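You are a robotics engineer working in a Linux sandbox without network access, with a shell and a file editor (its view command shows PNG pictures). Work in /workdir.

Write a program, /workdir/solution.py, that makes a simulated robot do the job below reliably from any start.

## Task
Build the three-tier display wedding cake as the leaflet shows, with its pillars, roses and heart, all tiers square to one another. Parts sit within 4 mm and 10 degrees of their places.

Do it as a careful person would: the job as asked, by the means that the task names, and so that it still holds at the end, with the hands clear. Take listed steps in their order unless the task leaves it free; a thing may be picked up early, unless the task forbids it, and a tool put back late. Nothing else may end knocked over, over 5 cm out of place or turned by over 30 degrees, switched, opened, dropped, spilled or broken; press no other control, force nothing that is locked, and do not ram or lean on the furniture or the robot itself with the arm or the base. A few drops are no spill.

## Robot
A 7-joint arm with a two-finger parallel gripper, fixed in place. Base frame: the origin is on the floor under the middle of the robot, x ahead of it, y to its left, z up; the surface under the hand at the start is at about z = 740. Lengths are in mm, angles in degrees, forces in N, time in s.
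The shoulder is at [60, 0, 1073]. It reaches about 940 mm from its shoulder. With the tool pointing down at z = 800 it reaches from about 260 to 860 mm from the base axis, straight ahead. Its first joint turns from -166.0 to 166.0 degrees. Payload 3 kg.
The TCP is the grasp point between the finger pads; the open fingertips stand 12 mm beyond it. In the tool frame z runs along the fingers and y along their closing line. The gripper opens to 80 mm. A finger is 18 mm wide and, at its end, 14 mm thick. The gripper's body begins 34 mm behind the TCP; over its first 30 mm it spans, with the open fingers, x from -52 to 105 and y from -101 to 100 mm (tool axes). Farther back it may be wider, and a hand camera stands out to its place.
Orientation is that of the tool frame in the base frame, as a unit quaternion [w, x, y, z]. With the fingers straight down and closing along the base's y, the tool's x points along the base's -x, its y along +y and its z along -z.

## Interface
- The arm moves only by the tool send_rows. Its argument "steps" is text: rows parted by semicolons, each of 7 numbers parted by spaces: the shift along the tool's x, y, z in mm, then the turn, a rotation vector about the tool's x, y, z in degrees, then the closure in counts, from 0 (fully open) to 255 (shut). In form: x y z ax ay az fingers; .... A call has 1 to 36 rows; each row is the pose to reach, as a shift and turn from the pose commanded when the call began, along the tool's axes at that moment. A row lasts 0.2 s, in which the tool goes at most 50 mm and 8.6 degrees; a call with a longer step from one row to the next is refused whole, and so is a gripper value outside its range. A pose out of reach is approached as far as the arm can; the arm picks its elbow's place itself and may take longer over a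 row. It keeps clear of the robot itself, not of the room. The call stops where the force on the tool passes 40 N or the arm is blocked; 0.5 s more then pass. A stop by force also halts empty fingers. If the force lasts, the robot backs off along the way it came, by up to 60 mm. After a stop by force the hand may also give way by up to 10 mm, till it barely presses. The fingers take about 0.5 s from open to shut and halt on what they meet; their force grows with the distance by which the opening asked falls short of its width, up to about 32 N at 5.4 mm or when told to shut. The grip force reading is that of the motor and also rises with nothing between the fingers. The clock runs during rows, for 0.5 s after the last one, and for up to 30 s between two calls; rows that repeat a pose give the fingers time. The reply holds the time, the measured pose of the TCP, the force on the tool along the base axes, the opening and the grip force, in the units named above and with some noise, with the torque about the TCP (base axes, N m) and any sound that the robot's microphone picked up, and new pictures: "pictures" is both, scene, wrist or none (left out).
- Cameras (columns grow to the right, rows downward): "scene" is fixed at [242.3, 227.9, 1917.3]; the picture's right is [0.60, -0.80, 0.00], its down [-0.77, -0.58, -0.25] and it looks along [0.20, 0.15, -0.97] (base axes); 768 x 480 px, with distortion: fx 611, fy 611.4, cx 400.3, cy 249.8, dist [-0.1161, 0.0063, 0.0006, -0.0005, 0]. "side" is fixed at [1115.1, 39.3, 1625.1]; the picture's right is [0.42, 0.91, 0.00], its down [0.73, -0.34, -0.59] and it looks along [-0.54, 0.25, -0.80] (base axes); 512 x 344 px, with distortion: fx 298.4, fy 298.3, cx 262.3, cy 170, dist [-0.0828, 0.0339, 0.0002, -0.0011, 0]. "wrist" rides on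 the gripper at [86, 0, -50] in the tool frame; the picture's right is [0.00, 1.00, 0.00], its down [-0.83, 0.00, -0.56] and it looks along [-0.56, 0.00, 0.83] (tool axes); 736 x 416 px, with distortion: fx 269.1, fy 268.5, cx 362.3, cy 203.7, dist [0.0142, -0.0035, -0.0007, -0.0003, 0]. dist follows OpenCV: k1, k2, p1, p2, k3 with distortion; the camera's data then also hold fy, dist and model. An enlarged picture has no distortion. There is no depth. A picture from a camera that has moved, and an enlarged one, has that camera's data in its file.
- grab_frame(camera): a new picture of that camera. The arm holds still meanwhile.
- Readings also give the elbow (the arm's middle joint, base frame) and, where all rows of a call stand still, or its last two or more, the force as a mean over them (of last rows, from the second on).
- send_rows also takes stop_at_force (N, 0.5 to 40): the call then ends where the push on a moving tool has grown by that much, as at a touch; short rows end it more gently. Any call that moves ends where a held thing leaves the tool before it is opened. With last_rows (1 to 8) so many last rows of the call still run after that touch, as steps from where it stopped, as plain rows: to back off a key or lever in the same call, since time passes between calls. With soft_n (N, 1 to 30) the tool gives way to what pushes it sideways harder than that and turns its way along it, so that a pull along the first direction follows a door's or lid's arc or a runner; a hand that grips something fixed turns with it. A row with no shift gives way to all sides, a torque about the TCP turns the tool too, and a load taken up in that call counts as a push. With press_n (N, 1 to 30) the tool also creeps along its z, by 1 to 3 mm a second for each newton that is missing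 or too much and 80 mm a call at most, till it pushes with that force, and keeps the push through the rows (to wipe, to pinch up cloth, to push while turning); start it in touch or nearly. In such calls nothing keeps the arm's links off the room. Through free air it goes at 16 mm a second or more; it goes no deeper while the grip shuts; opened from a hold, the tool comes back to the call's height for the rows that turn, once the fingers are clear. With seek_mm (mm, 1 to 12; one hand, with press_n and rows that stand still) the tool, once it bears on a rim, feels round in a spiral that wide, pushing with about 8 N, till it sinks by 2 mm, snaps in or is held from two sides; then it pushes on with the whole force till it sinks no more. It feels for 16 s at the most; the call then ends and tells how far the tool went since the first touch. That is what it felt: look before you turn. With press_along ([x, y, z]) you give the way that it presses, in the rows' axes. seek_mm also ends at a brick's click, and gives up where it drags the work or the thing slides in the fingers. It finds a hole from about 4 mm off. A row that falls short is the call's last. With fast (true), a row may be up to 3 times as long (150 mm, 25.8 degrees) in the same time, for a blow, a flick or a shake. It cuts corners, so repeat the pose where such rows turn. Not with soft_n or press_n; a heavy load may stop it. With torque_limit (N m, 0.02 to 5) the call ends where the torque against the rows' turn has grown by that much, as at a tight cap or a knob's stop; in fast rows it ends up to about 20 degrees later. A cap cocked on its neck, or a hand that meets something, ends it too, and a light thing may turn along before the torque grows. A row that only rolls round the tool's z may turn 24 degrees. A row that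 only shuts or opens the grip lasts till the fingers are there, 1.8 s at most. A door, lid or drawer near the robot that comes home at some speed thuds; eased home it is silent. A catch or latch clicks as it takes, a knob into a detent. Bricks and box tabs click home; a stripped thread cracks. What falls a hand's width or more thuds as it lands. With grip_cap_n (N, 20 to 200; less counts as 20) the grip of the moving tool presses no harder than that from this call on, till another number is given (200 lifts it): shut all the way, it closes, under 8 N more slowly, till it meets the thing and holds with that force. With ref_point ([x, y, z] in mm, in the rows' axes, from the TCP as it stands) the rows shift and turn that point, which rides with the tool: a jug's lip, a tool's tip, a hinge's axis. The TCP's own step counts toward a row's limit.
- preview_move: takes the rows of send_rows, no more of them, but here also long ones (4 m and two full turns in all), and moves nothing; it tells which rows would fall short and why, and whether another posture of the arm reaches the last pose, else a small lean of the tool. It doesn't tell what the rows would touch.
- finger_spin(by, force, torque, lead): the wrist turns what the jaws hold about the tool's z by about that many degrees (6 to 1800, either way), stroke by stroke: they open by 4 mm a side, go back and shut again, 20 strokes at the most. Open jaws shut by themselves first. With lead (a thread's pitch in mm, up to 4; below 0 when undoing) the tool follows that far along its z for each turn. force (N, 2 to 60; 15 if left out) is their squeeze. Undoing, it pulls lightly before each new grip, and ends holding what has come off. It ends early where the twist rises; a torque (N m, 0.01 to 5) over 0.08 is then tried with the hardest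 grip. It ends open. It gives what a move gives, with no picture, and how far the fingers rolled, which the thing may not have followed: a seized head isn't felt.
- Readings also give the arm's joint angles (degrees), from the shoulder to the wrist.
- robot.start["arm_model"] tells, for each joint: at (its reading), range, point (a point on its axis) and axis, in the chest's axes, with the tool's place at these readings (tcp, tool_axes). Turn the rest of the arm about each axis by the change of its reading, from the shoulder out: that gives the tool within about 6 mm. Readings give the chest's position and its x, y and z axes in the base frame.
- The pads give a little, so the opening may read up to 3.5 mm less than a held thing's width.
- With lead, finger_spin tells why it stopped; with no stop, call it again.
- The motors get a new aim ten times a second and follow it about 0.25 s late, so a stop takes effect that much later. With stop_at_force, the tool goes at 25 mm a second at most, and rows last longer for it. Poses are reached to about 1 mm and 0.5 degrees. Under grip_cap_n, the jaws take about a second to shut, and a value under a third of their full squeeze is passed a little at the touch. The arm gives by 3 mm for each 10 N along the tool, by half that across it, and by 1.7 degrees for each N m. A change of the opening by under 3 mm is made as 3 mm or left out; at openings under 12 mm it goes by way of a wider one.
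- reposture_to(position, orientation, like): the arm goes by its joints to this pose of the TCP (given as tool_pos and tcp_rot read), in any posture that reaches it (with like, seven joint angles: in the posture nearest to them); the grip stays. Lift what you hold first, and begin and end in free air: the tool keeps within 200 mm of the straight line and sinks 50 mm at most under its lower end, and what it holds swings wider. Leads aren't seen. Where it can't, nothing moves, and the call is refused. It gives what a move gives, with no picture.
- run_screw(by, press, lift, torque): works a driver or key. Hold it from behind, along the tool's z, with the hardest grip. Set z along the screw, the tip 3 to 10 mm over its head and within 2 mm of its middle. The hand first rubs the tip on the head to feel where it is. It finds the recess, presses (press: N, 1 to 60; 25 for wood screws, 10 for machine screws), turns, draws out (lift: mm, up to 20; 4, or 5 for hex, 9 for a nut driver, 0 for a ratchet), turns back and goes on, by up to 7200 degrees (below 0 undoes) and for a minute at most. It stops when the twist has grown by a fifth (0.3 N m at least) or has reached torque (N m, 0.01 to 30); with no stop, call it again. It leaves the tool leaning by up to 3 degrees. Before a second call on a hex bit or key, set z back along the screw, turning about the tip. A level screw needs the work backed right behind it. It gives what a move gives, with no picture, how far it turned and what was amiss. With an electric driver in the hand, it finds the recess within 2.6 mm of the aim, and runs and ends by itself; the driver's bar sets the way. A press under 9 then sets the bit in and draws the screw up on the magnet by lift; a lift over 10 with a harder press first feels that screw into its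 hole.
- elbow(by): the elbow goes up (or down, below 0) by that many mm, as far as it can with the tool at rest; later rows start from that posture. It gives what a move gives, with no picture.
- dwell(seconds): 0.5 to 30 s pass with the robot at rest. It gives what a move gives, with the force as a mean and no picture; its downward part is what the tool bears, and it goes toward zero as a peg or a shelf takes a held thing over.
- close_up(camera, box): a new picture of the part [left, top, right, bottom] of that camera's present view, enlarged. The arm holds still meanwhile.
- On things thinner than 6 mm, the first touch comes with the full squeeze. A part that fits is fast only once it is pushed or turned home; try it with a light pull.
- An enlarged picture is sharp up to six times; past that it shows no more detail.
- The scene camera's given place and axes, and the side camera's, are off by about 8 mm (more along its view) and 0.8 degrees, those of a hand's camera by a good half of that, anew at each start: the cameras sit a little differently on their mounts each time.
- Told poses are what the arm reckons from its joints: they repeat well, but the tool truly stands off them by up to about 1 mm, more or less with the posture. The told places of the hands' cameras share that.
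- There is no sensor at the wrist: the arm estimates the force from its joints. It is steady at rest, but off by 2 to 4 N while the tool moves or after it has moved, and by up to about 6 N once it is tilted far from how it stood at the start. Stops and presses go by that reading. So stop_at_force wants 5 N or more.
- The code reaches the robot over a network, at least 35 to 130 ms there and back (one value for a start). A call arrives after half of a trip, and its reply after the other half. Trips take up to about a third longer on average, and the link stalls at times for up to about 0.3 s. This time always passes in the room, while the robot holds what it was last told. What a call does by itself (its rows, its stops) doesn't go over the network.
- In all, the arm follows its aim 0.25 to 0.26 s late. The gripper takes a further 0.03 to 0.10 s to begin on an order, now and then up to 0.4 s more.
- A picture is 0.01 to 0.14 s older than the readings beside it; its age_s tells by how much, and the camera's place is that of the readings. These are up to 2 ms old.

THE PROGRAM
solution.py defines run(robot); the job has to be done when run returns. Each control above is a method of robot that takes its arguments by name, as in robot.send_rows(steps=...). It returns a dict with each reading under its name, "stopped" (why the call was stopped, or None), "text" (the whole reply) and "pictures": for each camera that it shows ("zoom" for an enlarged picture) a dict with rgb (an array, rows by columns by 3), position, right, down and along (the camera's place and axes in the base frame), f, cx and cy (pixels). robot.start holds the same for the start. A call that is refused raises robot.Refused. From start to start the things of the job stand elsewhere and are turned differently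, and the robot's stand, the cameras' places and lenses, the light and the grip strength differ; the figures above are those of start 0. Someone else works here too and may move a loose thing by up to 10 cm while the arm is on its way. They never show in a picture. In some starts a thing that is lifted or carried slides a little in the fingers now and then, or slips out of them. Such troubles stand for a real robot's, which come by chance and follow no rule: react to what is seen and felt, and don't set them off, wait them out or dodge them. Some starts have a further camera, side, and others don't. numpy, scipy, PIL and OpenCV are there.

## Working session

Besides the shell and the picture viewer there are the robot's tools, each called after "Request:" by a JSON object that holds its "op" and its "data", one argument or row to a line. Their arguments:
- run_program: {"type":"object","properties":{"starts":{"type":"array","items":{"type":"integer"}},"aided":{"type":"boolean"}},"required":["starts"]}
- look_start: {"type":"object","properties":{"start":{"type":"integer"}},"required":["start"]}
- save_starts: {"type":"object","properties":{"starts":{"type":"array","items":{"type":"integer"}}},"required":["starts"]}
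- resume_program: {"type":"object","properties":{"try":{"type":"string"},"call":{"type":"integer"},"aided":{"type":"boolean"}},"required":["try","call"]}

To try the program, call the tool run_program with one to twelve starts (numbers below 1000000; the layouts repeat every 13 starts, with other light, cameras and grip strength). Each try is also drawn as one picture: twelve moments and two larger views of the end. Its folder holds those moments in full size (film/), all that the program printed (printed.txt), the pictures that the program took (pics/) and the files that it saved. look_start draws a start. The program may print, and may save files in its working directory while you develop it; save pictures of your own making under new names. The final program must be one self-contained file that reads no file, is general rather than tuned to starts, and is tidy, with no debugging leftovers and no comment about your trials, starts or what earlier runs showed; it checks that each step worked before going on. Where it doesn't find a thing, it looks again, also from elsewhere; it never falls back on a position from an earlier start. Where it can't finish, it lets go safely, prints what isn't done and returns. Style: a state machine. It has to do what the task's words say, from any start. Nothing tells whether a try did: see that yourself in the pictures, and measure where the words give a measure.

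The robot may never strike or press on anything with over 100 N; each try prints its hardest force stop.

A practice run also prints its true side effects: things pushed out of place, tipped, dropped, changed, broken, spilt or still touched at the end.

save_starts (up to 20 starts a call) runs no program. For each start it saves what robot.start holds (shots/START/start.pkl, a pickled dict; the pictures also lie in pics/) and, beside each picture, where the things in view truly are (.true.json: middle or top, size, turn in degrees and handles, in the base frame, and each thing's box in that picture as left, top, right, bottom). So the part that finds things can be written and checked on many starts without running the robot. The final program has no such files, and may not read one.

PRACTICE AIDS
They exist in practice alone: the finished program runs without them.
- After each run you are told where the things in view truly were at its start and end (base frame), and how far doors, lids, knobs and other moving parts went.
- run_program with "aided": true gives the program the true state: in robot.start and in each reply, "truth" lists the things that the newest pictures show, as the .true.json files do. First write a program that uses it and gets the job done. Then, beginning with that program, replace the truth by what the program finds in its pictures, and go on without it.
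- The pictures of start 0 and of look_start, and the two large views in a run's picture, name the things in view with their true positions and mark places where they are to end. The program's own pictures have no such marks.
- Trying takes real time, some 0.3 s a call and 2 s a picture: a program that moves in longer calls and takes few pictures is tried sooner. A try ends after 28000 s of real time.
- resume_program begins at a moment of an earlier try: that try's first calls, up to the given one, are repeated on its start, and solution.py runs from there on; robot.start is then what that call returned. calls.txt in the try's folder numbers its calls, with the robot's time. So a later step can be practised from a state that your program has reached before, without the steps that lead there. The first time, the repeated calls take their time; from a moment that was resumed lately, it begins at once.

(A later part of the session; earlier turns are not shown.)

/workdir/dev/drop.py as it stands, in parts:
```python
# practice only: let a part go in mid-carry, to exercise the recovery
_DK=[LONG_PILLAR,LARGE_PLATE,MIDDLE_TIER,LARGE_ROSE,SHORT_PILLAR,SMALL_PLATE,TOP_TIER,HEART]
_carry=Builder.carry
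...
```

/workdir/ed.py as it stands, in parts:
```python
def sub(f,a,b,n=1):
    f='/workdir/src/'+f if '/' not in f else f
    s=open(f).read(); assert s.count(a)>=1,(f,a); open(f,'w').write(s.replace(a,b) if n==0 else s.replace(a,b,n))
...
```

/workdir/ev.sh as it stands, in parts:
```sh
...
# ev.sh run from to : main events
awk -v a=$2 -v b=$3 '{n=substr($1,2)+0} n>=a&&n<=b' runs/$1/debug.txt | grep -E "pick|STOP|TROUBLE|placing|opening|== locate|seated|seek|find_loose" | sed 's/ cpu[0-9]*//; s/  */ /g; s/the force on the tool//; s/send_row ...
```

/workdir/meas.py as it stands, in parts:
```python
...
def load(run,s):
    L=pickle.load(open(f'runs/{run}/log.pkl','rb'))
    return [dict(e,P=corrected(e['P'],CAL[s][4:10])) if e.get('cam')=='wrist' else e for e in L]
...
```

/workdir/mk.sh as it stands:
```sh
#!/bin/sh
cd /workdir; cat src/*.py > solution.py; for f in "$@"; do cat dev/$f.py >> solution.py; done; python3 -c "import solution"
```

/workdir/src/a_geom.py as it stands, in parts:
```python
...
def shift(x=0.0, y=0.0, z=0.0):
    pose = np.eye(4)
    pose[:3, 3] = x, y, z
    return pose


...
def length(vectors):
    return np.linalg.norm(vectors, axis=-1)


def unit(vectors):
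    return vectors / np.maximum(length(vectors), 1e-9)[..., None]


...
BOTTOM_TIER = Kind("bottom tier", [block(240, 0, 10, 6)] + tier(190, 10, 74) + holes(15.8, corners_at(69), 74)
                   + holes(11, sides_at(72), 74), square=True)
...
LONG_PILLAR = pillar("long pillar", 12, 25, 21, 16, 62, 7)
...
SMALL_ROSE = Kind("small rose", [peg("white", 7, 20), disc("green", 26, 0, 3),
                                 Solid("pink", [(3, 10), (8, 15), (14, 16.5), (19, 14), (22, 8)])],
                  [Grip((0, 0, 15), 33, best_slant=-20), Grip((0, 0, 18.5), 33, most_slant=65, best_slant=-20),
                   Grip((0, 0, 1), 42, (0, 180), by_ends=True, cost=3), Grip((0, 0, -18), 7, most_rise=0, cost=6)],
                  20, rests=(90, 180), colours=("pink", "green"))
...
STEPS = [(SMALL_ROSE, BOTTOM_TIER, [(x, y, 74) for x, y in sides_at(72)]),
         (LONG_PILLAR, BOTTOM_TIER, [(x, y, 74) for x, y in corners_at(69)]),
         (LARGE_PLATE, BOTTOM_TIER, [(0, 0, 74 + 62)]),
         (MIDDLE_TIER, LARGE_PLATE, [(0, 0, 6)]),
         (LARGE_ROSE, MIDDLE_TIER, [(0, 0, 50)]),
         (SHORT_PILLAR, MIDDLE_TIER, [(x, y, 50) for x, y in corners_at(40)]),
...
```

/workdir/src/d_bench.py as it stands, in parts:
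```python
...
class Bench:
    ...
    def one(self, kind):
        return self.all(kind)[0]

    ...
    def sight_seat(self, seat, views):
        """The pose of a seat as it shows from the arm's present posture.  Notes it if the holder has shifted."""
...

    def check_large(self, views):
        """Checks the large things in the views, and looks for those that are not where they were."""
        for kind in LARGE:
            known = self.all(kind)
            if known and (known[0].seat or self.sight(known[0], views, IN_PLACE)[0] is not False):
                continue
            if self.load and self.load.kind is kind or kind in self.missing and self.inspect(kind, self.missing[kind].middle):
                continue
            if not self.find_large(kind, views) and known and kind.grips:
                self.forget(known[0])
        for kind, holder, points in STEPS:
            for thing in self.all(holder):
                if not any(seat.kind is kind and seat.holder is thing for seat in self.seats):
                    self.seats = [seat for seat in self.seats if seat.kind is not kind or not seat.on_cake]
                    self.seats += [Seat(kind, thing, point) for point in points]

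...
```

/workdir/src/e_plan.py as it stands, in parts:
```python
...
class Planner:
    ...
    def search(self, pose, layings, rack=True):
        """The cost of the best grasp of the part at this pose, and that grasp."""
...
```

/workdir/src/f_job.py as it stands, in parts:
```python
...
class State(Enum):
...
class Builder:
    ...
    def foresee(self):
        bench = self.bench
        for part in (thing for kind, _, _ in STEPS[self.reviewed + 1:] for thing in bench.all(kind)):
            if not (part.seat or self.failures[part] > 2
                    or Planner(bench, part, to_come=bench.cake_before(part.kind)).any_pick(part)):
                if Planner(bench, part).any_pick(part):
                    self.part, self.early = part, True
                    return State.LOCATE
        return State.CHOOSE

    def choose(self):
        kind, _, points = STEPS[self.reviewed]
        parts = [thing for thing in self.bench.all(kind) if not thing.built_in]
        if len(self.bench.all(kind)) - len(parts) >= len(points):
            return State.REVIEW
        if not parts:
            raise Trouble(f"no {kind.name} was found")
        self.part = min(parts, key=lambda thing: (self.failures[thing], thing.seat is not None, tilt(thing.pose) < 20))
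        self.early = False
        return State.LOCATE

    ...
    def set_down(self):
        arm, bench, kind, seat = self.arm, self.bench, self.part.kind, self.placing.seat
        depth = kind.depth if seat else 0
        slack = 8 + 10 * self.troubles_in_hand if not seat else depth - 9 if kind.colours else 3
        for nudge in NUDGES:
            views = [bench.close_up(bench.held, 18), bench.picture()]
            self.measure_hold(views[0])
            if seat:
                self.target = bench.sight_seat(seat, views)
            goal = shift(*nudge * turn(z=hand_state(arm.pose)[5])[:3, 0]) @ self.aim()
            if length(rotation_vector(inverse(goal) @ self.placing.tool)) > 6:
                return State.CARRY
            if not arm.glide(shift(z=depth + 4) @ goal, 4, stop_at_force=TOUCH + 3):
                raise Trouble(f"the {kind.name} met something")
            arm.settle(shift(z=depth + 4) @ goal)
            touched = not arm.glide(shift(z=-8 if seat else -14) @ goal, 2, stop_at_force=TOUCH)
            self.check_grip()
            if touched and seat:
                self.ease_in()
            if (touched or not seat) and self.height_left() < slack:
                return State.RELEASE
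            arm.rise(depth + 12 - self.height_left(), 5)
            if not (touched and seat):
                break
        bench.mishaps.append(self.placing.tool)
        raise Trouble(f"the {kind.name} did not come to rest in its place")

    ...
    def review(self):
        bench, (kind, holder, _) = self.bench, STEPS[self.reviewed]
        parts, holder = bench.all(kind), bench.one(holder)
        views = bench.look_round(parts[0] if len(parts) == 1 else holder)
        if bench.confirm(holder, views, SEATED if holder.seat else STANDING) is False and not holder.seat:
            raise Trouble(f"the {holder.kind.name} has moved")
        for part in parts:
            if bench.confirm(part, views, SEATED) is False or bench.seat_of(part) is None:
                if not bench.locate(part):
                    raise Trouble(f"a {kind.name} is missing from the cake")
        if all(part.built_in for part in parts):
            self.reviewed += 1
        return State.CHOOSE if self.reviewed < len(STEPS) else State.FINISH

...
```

View /workdir/v/m.png

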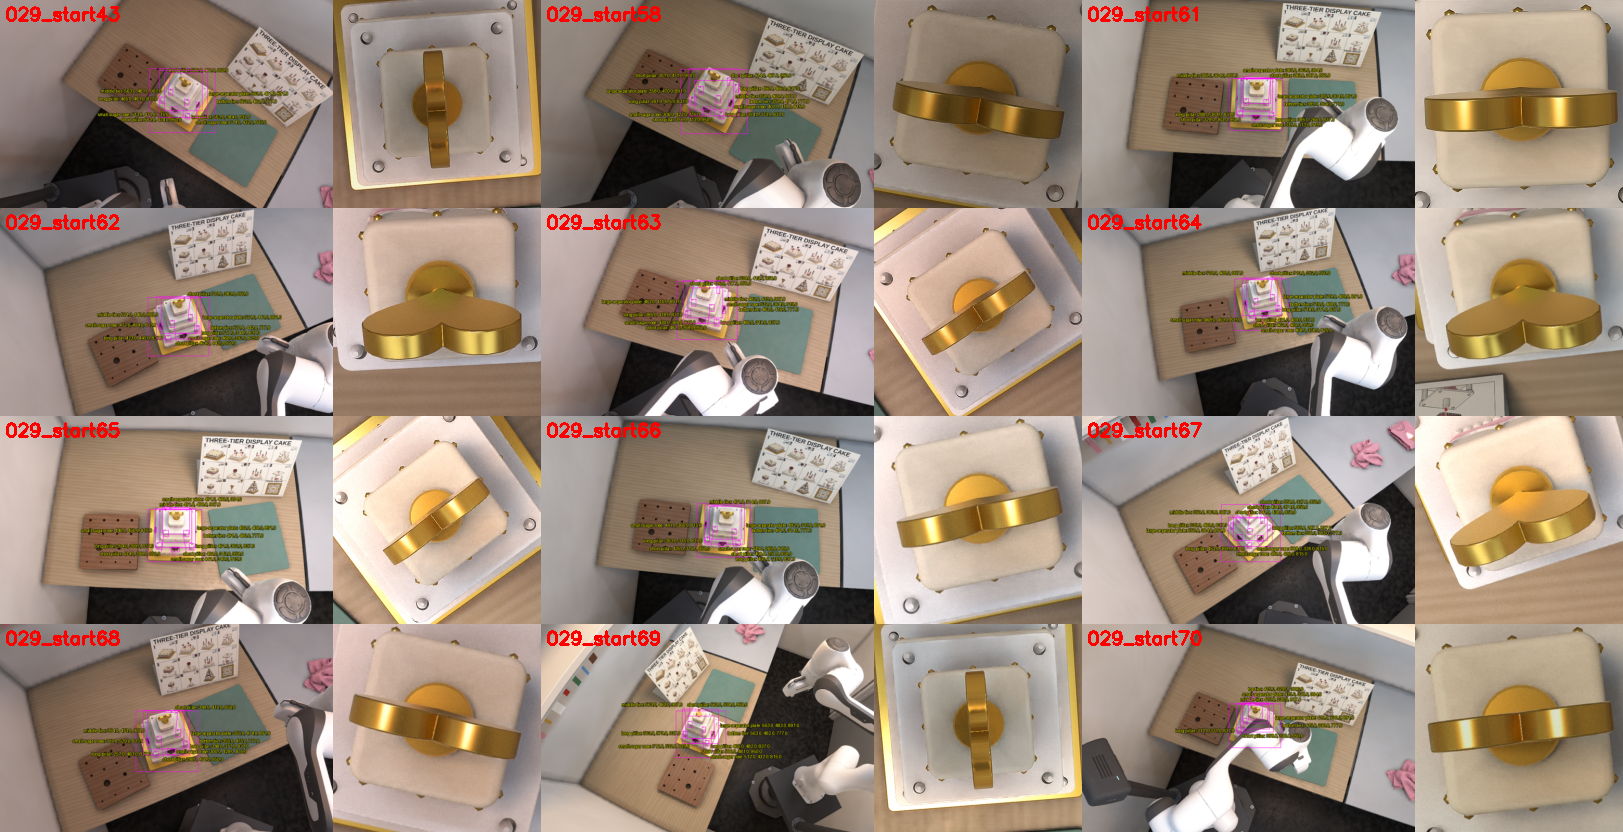

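```bash
cd /workdir && ls runs/029_start58 runs/029_start58/film | head -40; ls runs/029_start58/pics | tail -5; grep -E "seated|seen off|== locate <(large|middle|top|small plate|heart|short)|left " runs/029_start58/debug.txt | sed 's/ cpu[0-9]*//; s/  */ /g' | awk '/large plate/{f=1} f' | cut -c1-130 | grep -v "^.*== locate <short" | head -50
```

```text
runs/029_start58:
calls.txt
debug.txt
film
film.png
log.pkl
pics
printed.txt
solution.py

runs/029_start58/film:
00_0s.png
01_31s.png
02_87s.png
03_132s.png
04_206s.png
05_306s.png
06_434s.png
07_601s.png
08_826s.png
09_965s.png
10_1130s.png
11_1271s.png
782_zoom.png
784_zoom.json
784_zoom.png
787_zoom.json
787_zoom.png
[394 v112] == locate <large plate [673.36 222.11 747.96] yaw -60.2 tilt 0.1>
[417 v119] seat seen off by [-0.72 -0.28 -0.1 ]
[421 v119] left 0.0 [-0.34 -0.17 -0.02] [ 0.6 0.1 -1.2] 29.8
[424 v120] seated [-0.37 -0.1 0. ] 0.1037113103664524
[430 v123] == locate <middle tier [431.41 209.11 748.05] yaw -51.0 tilt 0.5>
[454 v130] seat seen off by [-0.15 -0.68 0.38]
[457 v130] left 0.3 [-0.15 0.92 -0.26] [ 0.4 -0.2 -0.6] 44.2
[460 v131] seated [ 1.07 -1.26 0.48] 0.16617357347038844
[469 v134] == locate <large rose [ 73.19 667.58 771.9 ] yaw -46.2 tilt 0.4>
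[485 v138] seat seen off by [ 0.13 -0.35 -0.07]
[491 v138] left -1.3 [-0.4 -0.2 1.27] [-0.3 0.5 -0.6] 44.4
[494 v139] seated [ 0.9 -0.87 -0.22] 0.06052206694668209
[518 v146] seat seen off by [ 0.42 0.32 -0.08]
[522 v146] left 0.0 [-0.5 -0.44 -0.01] [-0.7 0.1 0.1] 17.9
[525 v147] seated [ 0.05 0.52 -0.24] 0.6973604371709949
[539 v151] seat seen off by [ 0.71 -0.07 -0.04]
[542 v151] left -0.0 [ 0.32 -0.39 0.01] [-0.3 -0.1 0.5] 17.9
[545 v152] seated [ 0.04 0.39 -0.26] 0.5980715957471792
[561 v156] seat seen off by [ 0.11 -0.39 -0.07]
[563 v156] left -0.1 [-0.51 -1.29 0.1 ] [0.5 0.3 0.1] 17.9
[566 v157] seated [-0.13 0.28 -0.78] 0.49197553488157786
[582 v161] seat seen off by [ 0.22 -0.19 -0.17]
[585 v161] left -0.3 [-0.28 -0.67 0.3 ] [-1.2 0. 0.9] 17.9
[588 v162] seated [-0.21 0.01 -1. ] 0.6242940343889027
[596 v165] == locate <small plate [528.39 54.62 747.93] yaw -47.9 tilt 0.2>
[622 v172] seat seen off by [-0.16 -0.22 0.29]
[628 v172] left 0.2 [-0.37 -0.39 -0.16] [-1.4 1.8 0.1] 15.3
[631 v173] seated [-0.14 0.58 0.2 ] 0.24236435562386316
[637 v176] == locate <top tier [571.35 341.35 747.67] yaw -86.5 tilt 0.3>
[663 v186] == locate <top tier [595.94 289.13 747.56] yaw -93.4 tilt 0.3>
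[681 v193] seat seen off by [ 0.07 -0.37 0.46]
[687 v193] left -0.2 [-0.01 -0.01 0.17] [-0.5 0.2 1.2] 55.9
[690 v194] seated [-0.11 -1.13 0.62] 0.5085953602599775
[697 v197] == locate <heart [ 58.82 489.8 754. ] yaw -33.6 tilt 101.4>
[720 v204] seat seen off by [ 0.08 -0.18 0.04]
[722 v204] left 0.5 [ 0.14 -0.09 -0.51] [-0.4 1.1 -1.6] 47.8
[725 v205] seated [0.16 0.17 0.19] 1.1220430520209206
```

```bash
cd /workdir && cat > t6.py <<'EOF'
from lib import *
import re
from collections import defaultdict
D=defaultdict(list); E=defaultdict(list)
for d in sorted(sum((glob.glob(f'runs/{r}_*') for r in sys.argv[1:]),[])):
    L=pickle.load(open(d+'/log.pkl','rb')); T=[(n,P,s) for n,P,s in L['things']]
    B=[P for n,P,s in T if n=='bottom tier'][0]; rad=unit(B[:2,3]); F=np.array([rad,[-rad[1],rad[0]]])
    kind=None; seat=False
    for l in open(d+'/debug.txt'):
        m=re.search(r'== locate <(.*?) \[',l)
        if m: kind=m[1]
        if 'placing' in l: seat='seat(' in l and 'rack' not in l
        m=re.search(r'left (\S+) \[(.*?)\]',l)
        if m and seat: D[kind].append(-F@np.array(m[2].split(),float)[:2])
    row=[]
    for k in ('large plate','middle tier','large rose','small plate','top tier','heart'):
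        for n,P,s in T:
            if n==k and s and s[0]!='rack': e=F@(P[:2,3]-B[:2,3]); E[k].append(e); row.append('%4.1f'%length(e))
    print(d[5:],*row,end=' | ')
print()
for k in D: a=np.array(D[k]); print('%-12s arm-aim radial/tangent mean'%k,a.mean(0),'sd',a.std(0), *(('| end offset mean',np.mean(E[k],0),'sd',np.std(E[k],0)) if k in E else ()))
EOF
python3 t6.py 022 029
```

```text
022_start39  1.1  1.1  2.2  0.9  1.0  1.0 | 022_start43 | 022_start52  0.3  0.5  0.8  0.9  1.7  2.4 | 022_start56  0.8  0.4  0.9  1.3  1.4  1.5 | 022_start57  1.1  0.8  1.7  0.5  1.3  1.3 | 022_start58  1.0  0.9  0.9  1.5  1.9 | 022_start59  0.3  0.7  1.5  0.8  0.8  1.3 | 022_start60  1.3  1.6  1.9  1.3  1.9  1.7 | 029_start43  0.8  0.7  0.6  0.8  2.5  2.2 | 029_start58  1.1  1.0  1.8  1.6  1.4  0.5 | 029_start61  0.2  0.1  1.0  0.6  1.7  2.0 | 029_start62  0.5  1.0  0.4  0.8  1.0  1.4 | 029_start63  0.9  0.4  1.3  0.5  0.4  0.3 | 029_start64  1.2  1.7  2.0  0.7  0.4  0.5 | 029_start65  1.3  1.4  2.0  1.1  1.4  0.8 | 029_start66  1.3  1.3  1.3  1.1  1.2  0.9 | 029_start67  1.4  1.7  1.2  1.1  1.8  1.4 | 029_start68  0.3  1.1  1.5  1.7  2.9  3.2 | 029_start69  1.2  0.3  0.7  0.9  0.8  1.2 | 029_start70  0.5  0.6  1.0  0.5  0.1  1.0 | 
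small rose   arm-aim radial/tangent mean [ 0.31 -0.11] sd [0.7  0.59]
long pillar  arm-aim radial/tangent mean [0.55 0.05] sd [0.32 0.29]
large plate  arm-aim radial/tangent mean [ 0.31 -0.01] sd [0.36 0.35] | end offset mean [0.56 0.41] sd [0.46 0.47]
middle tier  arm-aim radial/tangent mean [ 0.23 -0.11] sd [0.4  0.35] | end offset mean [0.18 0.21] sd [0.74 0.65]
large rose   arm-aim radial/tangent mean [0.17 0.05] sd [0.28 0.3 ] | end offset mean [0.55 0.18] sd [1.06 0.71]
short pillar arm-aim radial/tangent mean [ 0.56 -0.04] sd [0.36 0.31]
small plate  arm-aim radial/tangent mean [ 0.28 -0.04] sd [0.28 0.24] | end offset mean [-0.14  0.04] sd [0.85 0.56]
top tier     arm-aim radial/tangent mean [0.22 0.04] sd [0.28 0.38] | end offset mean [-0.66  0.33] sd [1.03 0.83]
heart        arm-aim radial/tangent mean [ 0.06 -0.13] sd [0.38 0.34] | end offset mean [-0.52 -0.34] sd [1.1 0.9]
```

```bash
cd /workdir && python3 - <<'EOF'
from ed import *
sub('d_bench.py','''    def check_large(self, views):''','''    def centring(self, seat):
        """A shift within a seat's play that makes up for its holder standing off the cake's axis."""
        way = (self.one(BOTTOM_TIER).pose - seat.holder.pose)[:2, 3] * seat.on_cake
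        return shift(*way / max(2, length(way)))

    def check_large(self, views):''')
sub('f_job.py','self.target = bench.sight_seat(seat, views)','self.target = bench.centring(seat) @ bench.sight_seat(seat, views)')
sub('f_job.py','''    def choose(self):
''','''    def choose(self):
        if self.reviewed == len(STEPS):
            return State.FINISH
''')
sub('f_job.py','return State.CHOOSE if self.reviewed < len(STEPS) else State.FINISH','return State.CHOOSE')
sub('/workdir/dev/drop.py','_DK=[LONG_PILLAR,','_DK=[SMALL_ROSE,LONG_PILLAR,')
EOF
sed -n 1,174p src/a_geom.py
```

```text
"""Builds the three-tier display cake of the leaflet.

Every part has a small solid model.  The models are fitted to the edges in the hand
camera's pictures, and the same models keep the hand clear of everything on the table.
A state machine takes the parts through locate, grasp, carry, set down and verify.
Lengths are in mm and angles in degrees; poses are 4 x 4 matrices in the base frame.
"""
from collections import Counter
from contextlib import suppress
from dataclasses import dataclass, field
from enum import Enum, auto
from functools import cached_property, lru_cache
from itertools import islice, product, takewhile
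from operator import itemgetter
from time import process_time

import cv2
import numpy as np
from scipy.optimize import least_squares
from scipy.spatial.transform import Rotation


# ---------------------------------------------------------------------------- geometry

def shift(x=0.0, y=0.0, z=0.0):
    pose = np.eye(4)
    pose[:3, 3] = x, y, z
    return pose


def turn(x=0.0, y=0.0, z=0.0):
    """The pose of a rotation vector."""
    pose = np.eye(4)
    pose[:3, :3] = cv2.Rodrigues(np.radians(np.array([x, y, z], float)))[0]
    return pose


def rotation_vector(pose):
    return Rotation.from_matrix(pose[:3, :3]).as_rotvec(degrees=True)


def inverse(pose):
    result = np.eye(4)
    result[:3, :3] = pose[:3, :3].T
    result[:3, 3] = -pose[:3, 3] @ pose[:3, :3]
    return result


def transform(pose, points):
    return np.asarray(points) @ pose[:3, :3].T + pose[:3, 3]


def placed(pose, position):
    """The pose's orientation at another position."""
    result = pose.copy()
    result[:3, 3] = position
    return result


def length(vectors):
    return np.linalg.norm(vectors, axis=-1)


def unit(vectors):
    return vectors / np.maximum(length(vectors), 1e-9)[..., None]


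def angle_between(a, b):
    return np.degrees(np.arccos(np.clip(unit(np.asarray(a)) @ unit(np.asarray(b)), -1, 1)))


def bearing(vector):
    return np.degrees(np.arctan2(vector[1], vector[0]))


def tilt(pose):
    return angle_between(pose[:3, 2], UP)


def swing(a, b):
    """The shortest rotation that takes direction a to direction b."""
    axis = np.cross(a, b)
    return turn(*(unit(axis) if length(axis) > 1e-9 else np.array([1.0, 0, 0])) * angle_between(a, b))


def along_loop(corners, spacing):
    """Evenly spaced points of a closed polygon, and its direction at each."""
    sides = np.roll(corners, -1, 0) - corners
    ends = np.cumsum(length(sides))
    count = max(int(ends[-1] / spacing), 8)
    run = (np.arange(count) + 0.5) * ends[-1] / count
    side = np.searchsorted(ends, run)
    way = unit(sides[side])
    return corners[side] + sides[side] - way * (ends[side] - run)[:, None], way


def bunches(points):
    """The points in bunches of near neighbours, all of one size."""
    if len(points) <= BUNCH:
        return np.resize(points, (1, BUNCH, 3))
    order = points[:, np.ptp(points, axis=0).argmax()].argsort()
    return np.vstack([bunches(points[half]) for half in np.array_split(order, 2)])


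BUNCH = 26
FIRST = itemgetter(0)
UP = np.array([0.0, 0.0, 1.0])
DOWNWARD = np.diag([-1.0, 1.0, -1.0, 1.0])


# ------------------------------------------------------------------------------ models

class Solid:
    """A convex piece: a rectangle (or a point) with a rim whose width changes along z.

    The profile lists (z, rim).  With one entry the piece is a flat mark, such as the mouth
    of a hole.  The colour names how its outline stands out; None means it is not fitted.
    """

    def __init__(self, colour, profile, half=(0, 0), frame=np.eye(4)):
        self.colour, self.half, self.frame, self.back = colour, np.array(half, float), frame, inverse(frame)
        self.z, self.rim = np.array(profile, float).T
        self.flat = len(self.z) == 1
        angles = np.radians(np.arange(4.5, 360, 9))
        ways = np.stack([np.cos(angles), np.sin(angles)], 1)
        self.rings = [transform(frame, np.c_[np.sign(ways) * half + ways * rim * 1.002, np.full(len(ways), z)])
                      for z, rim in profile]
        self.corners = np.vstack(self.rings)
        self.middle = self.corners.mean(0)
        self.radius = length(self.corners - self.middle).max()

    def distance(self, points):
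        x, y, z = transform(self.back, points).T
        x, y = abs(x) - self.half[0], abs(y) - self.half[1]
        side = np.hypot(np.maximum(x, 0), np.maximum(y, 0)) + np.minimum(np.maximum(x, y), 0)
        side -= np.interp(z, self.z, self.rim)
        end = np.maximum(self.z[0] - z, z - self.z[-1])
        return np.hypot(np.maximum(side, 0), np.maximum(end, 0)) + np.minimum(np.maximum(side, end), 0)

    def skin(self, spacing):
        """Points all over the surface."""
        size = 2 * (self.half + self.rim.max())
        steps = [np.linspace(-s / 2, s / 2, int(s / spacing) + 2) for s in size]
        heights = np.linspace(self.z[0], self.z[-1], int(np.ptp(self.z) / spacing) + 2)
        points = transform(self.frame, np.stack(np.meshgrid(*steps, heights[[0, -1]]), -1).reshape(-1, 3))
        rings = np.array(self.rings)
        walls = [along_loop(np.apply_along_axis(lambda c: np.interp(z, self.z, c), 0, rings), spacing)[0]
                 for z in heights]
        return np.vstack([points[self.distance(points) < 0.5]] + walls)


def disc(colour, diameter, low, high, frame=np.eye(4)):
    return Solid(colour, [(low, diameter / 2), (high, diameter / 2)], frame=frame)


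def box(x, y, z, colour=None, corner=0.5, frame=np.eye(4)):
    return Solid(colour, [(z[0], corner), (z[1], corner)], (np.ptp(x) / 2 - corner, np.ptp(y) / 2 - corner),
                 frame @ shift(np.mean(x), np.mean(y)))


def block(side, low, high, corner, colour=None):
    return box((-side / 2, side / 2), (-side / 2, side / 2), (low, high), colour, corner)


def face(colour, width, depth, z, corner, frame=np.eye(4)):
    return Solid(colour, [(z, corner)], (width / 2 - corner, depth / 2 - corner), frame)


def holes(diameter, places, z):
    return [Solid("dark", [(z, diameter / 2)], frame=shift(x, y)) for x, y in places]


def peg(colour, diameter, depth):
    return Solid(colour, [(-depth, diameter / 2 - 1.5), (1.5 - depth, diameter / 2), (0, diameter / 2)])
```

```bash
cd /workdir && ./mk.sh log tr drop; rm -f debug.txt
```

```text
(no output)
```

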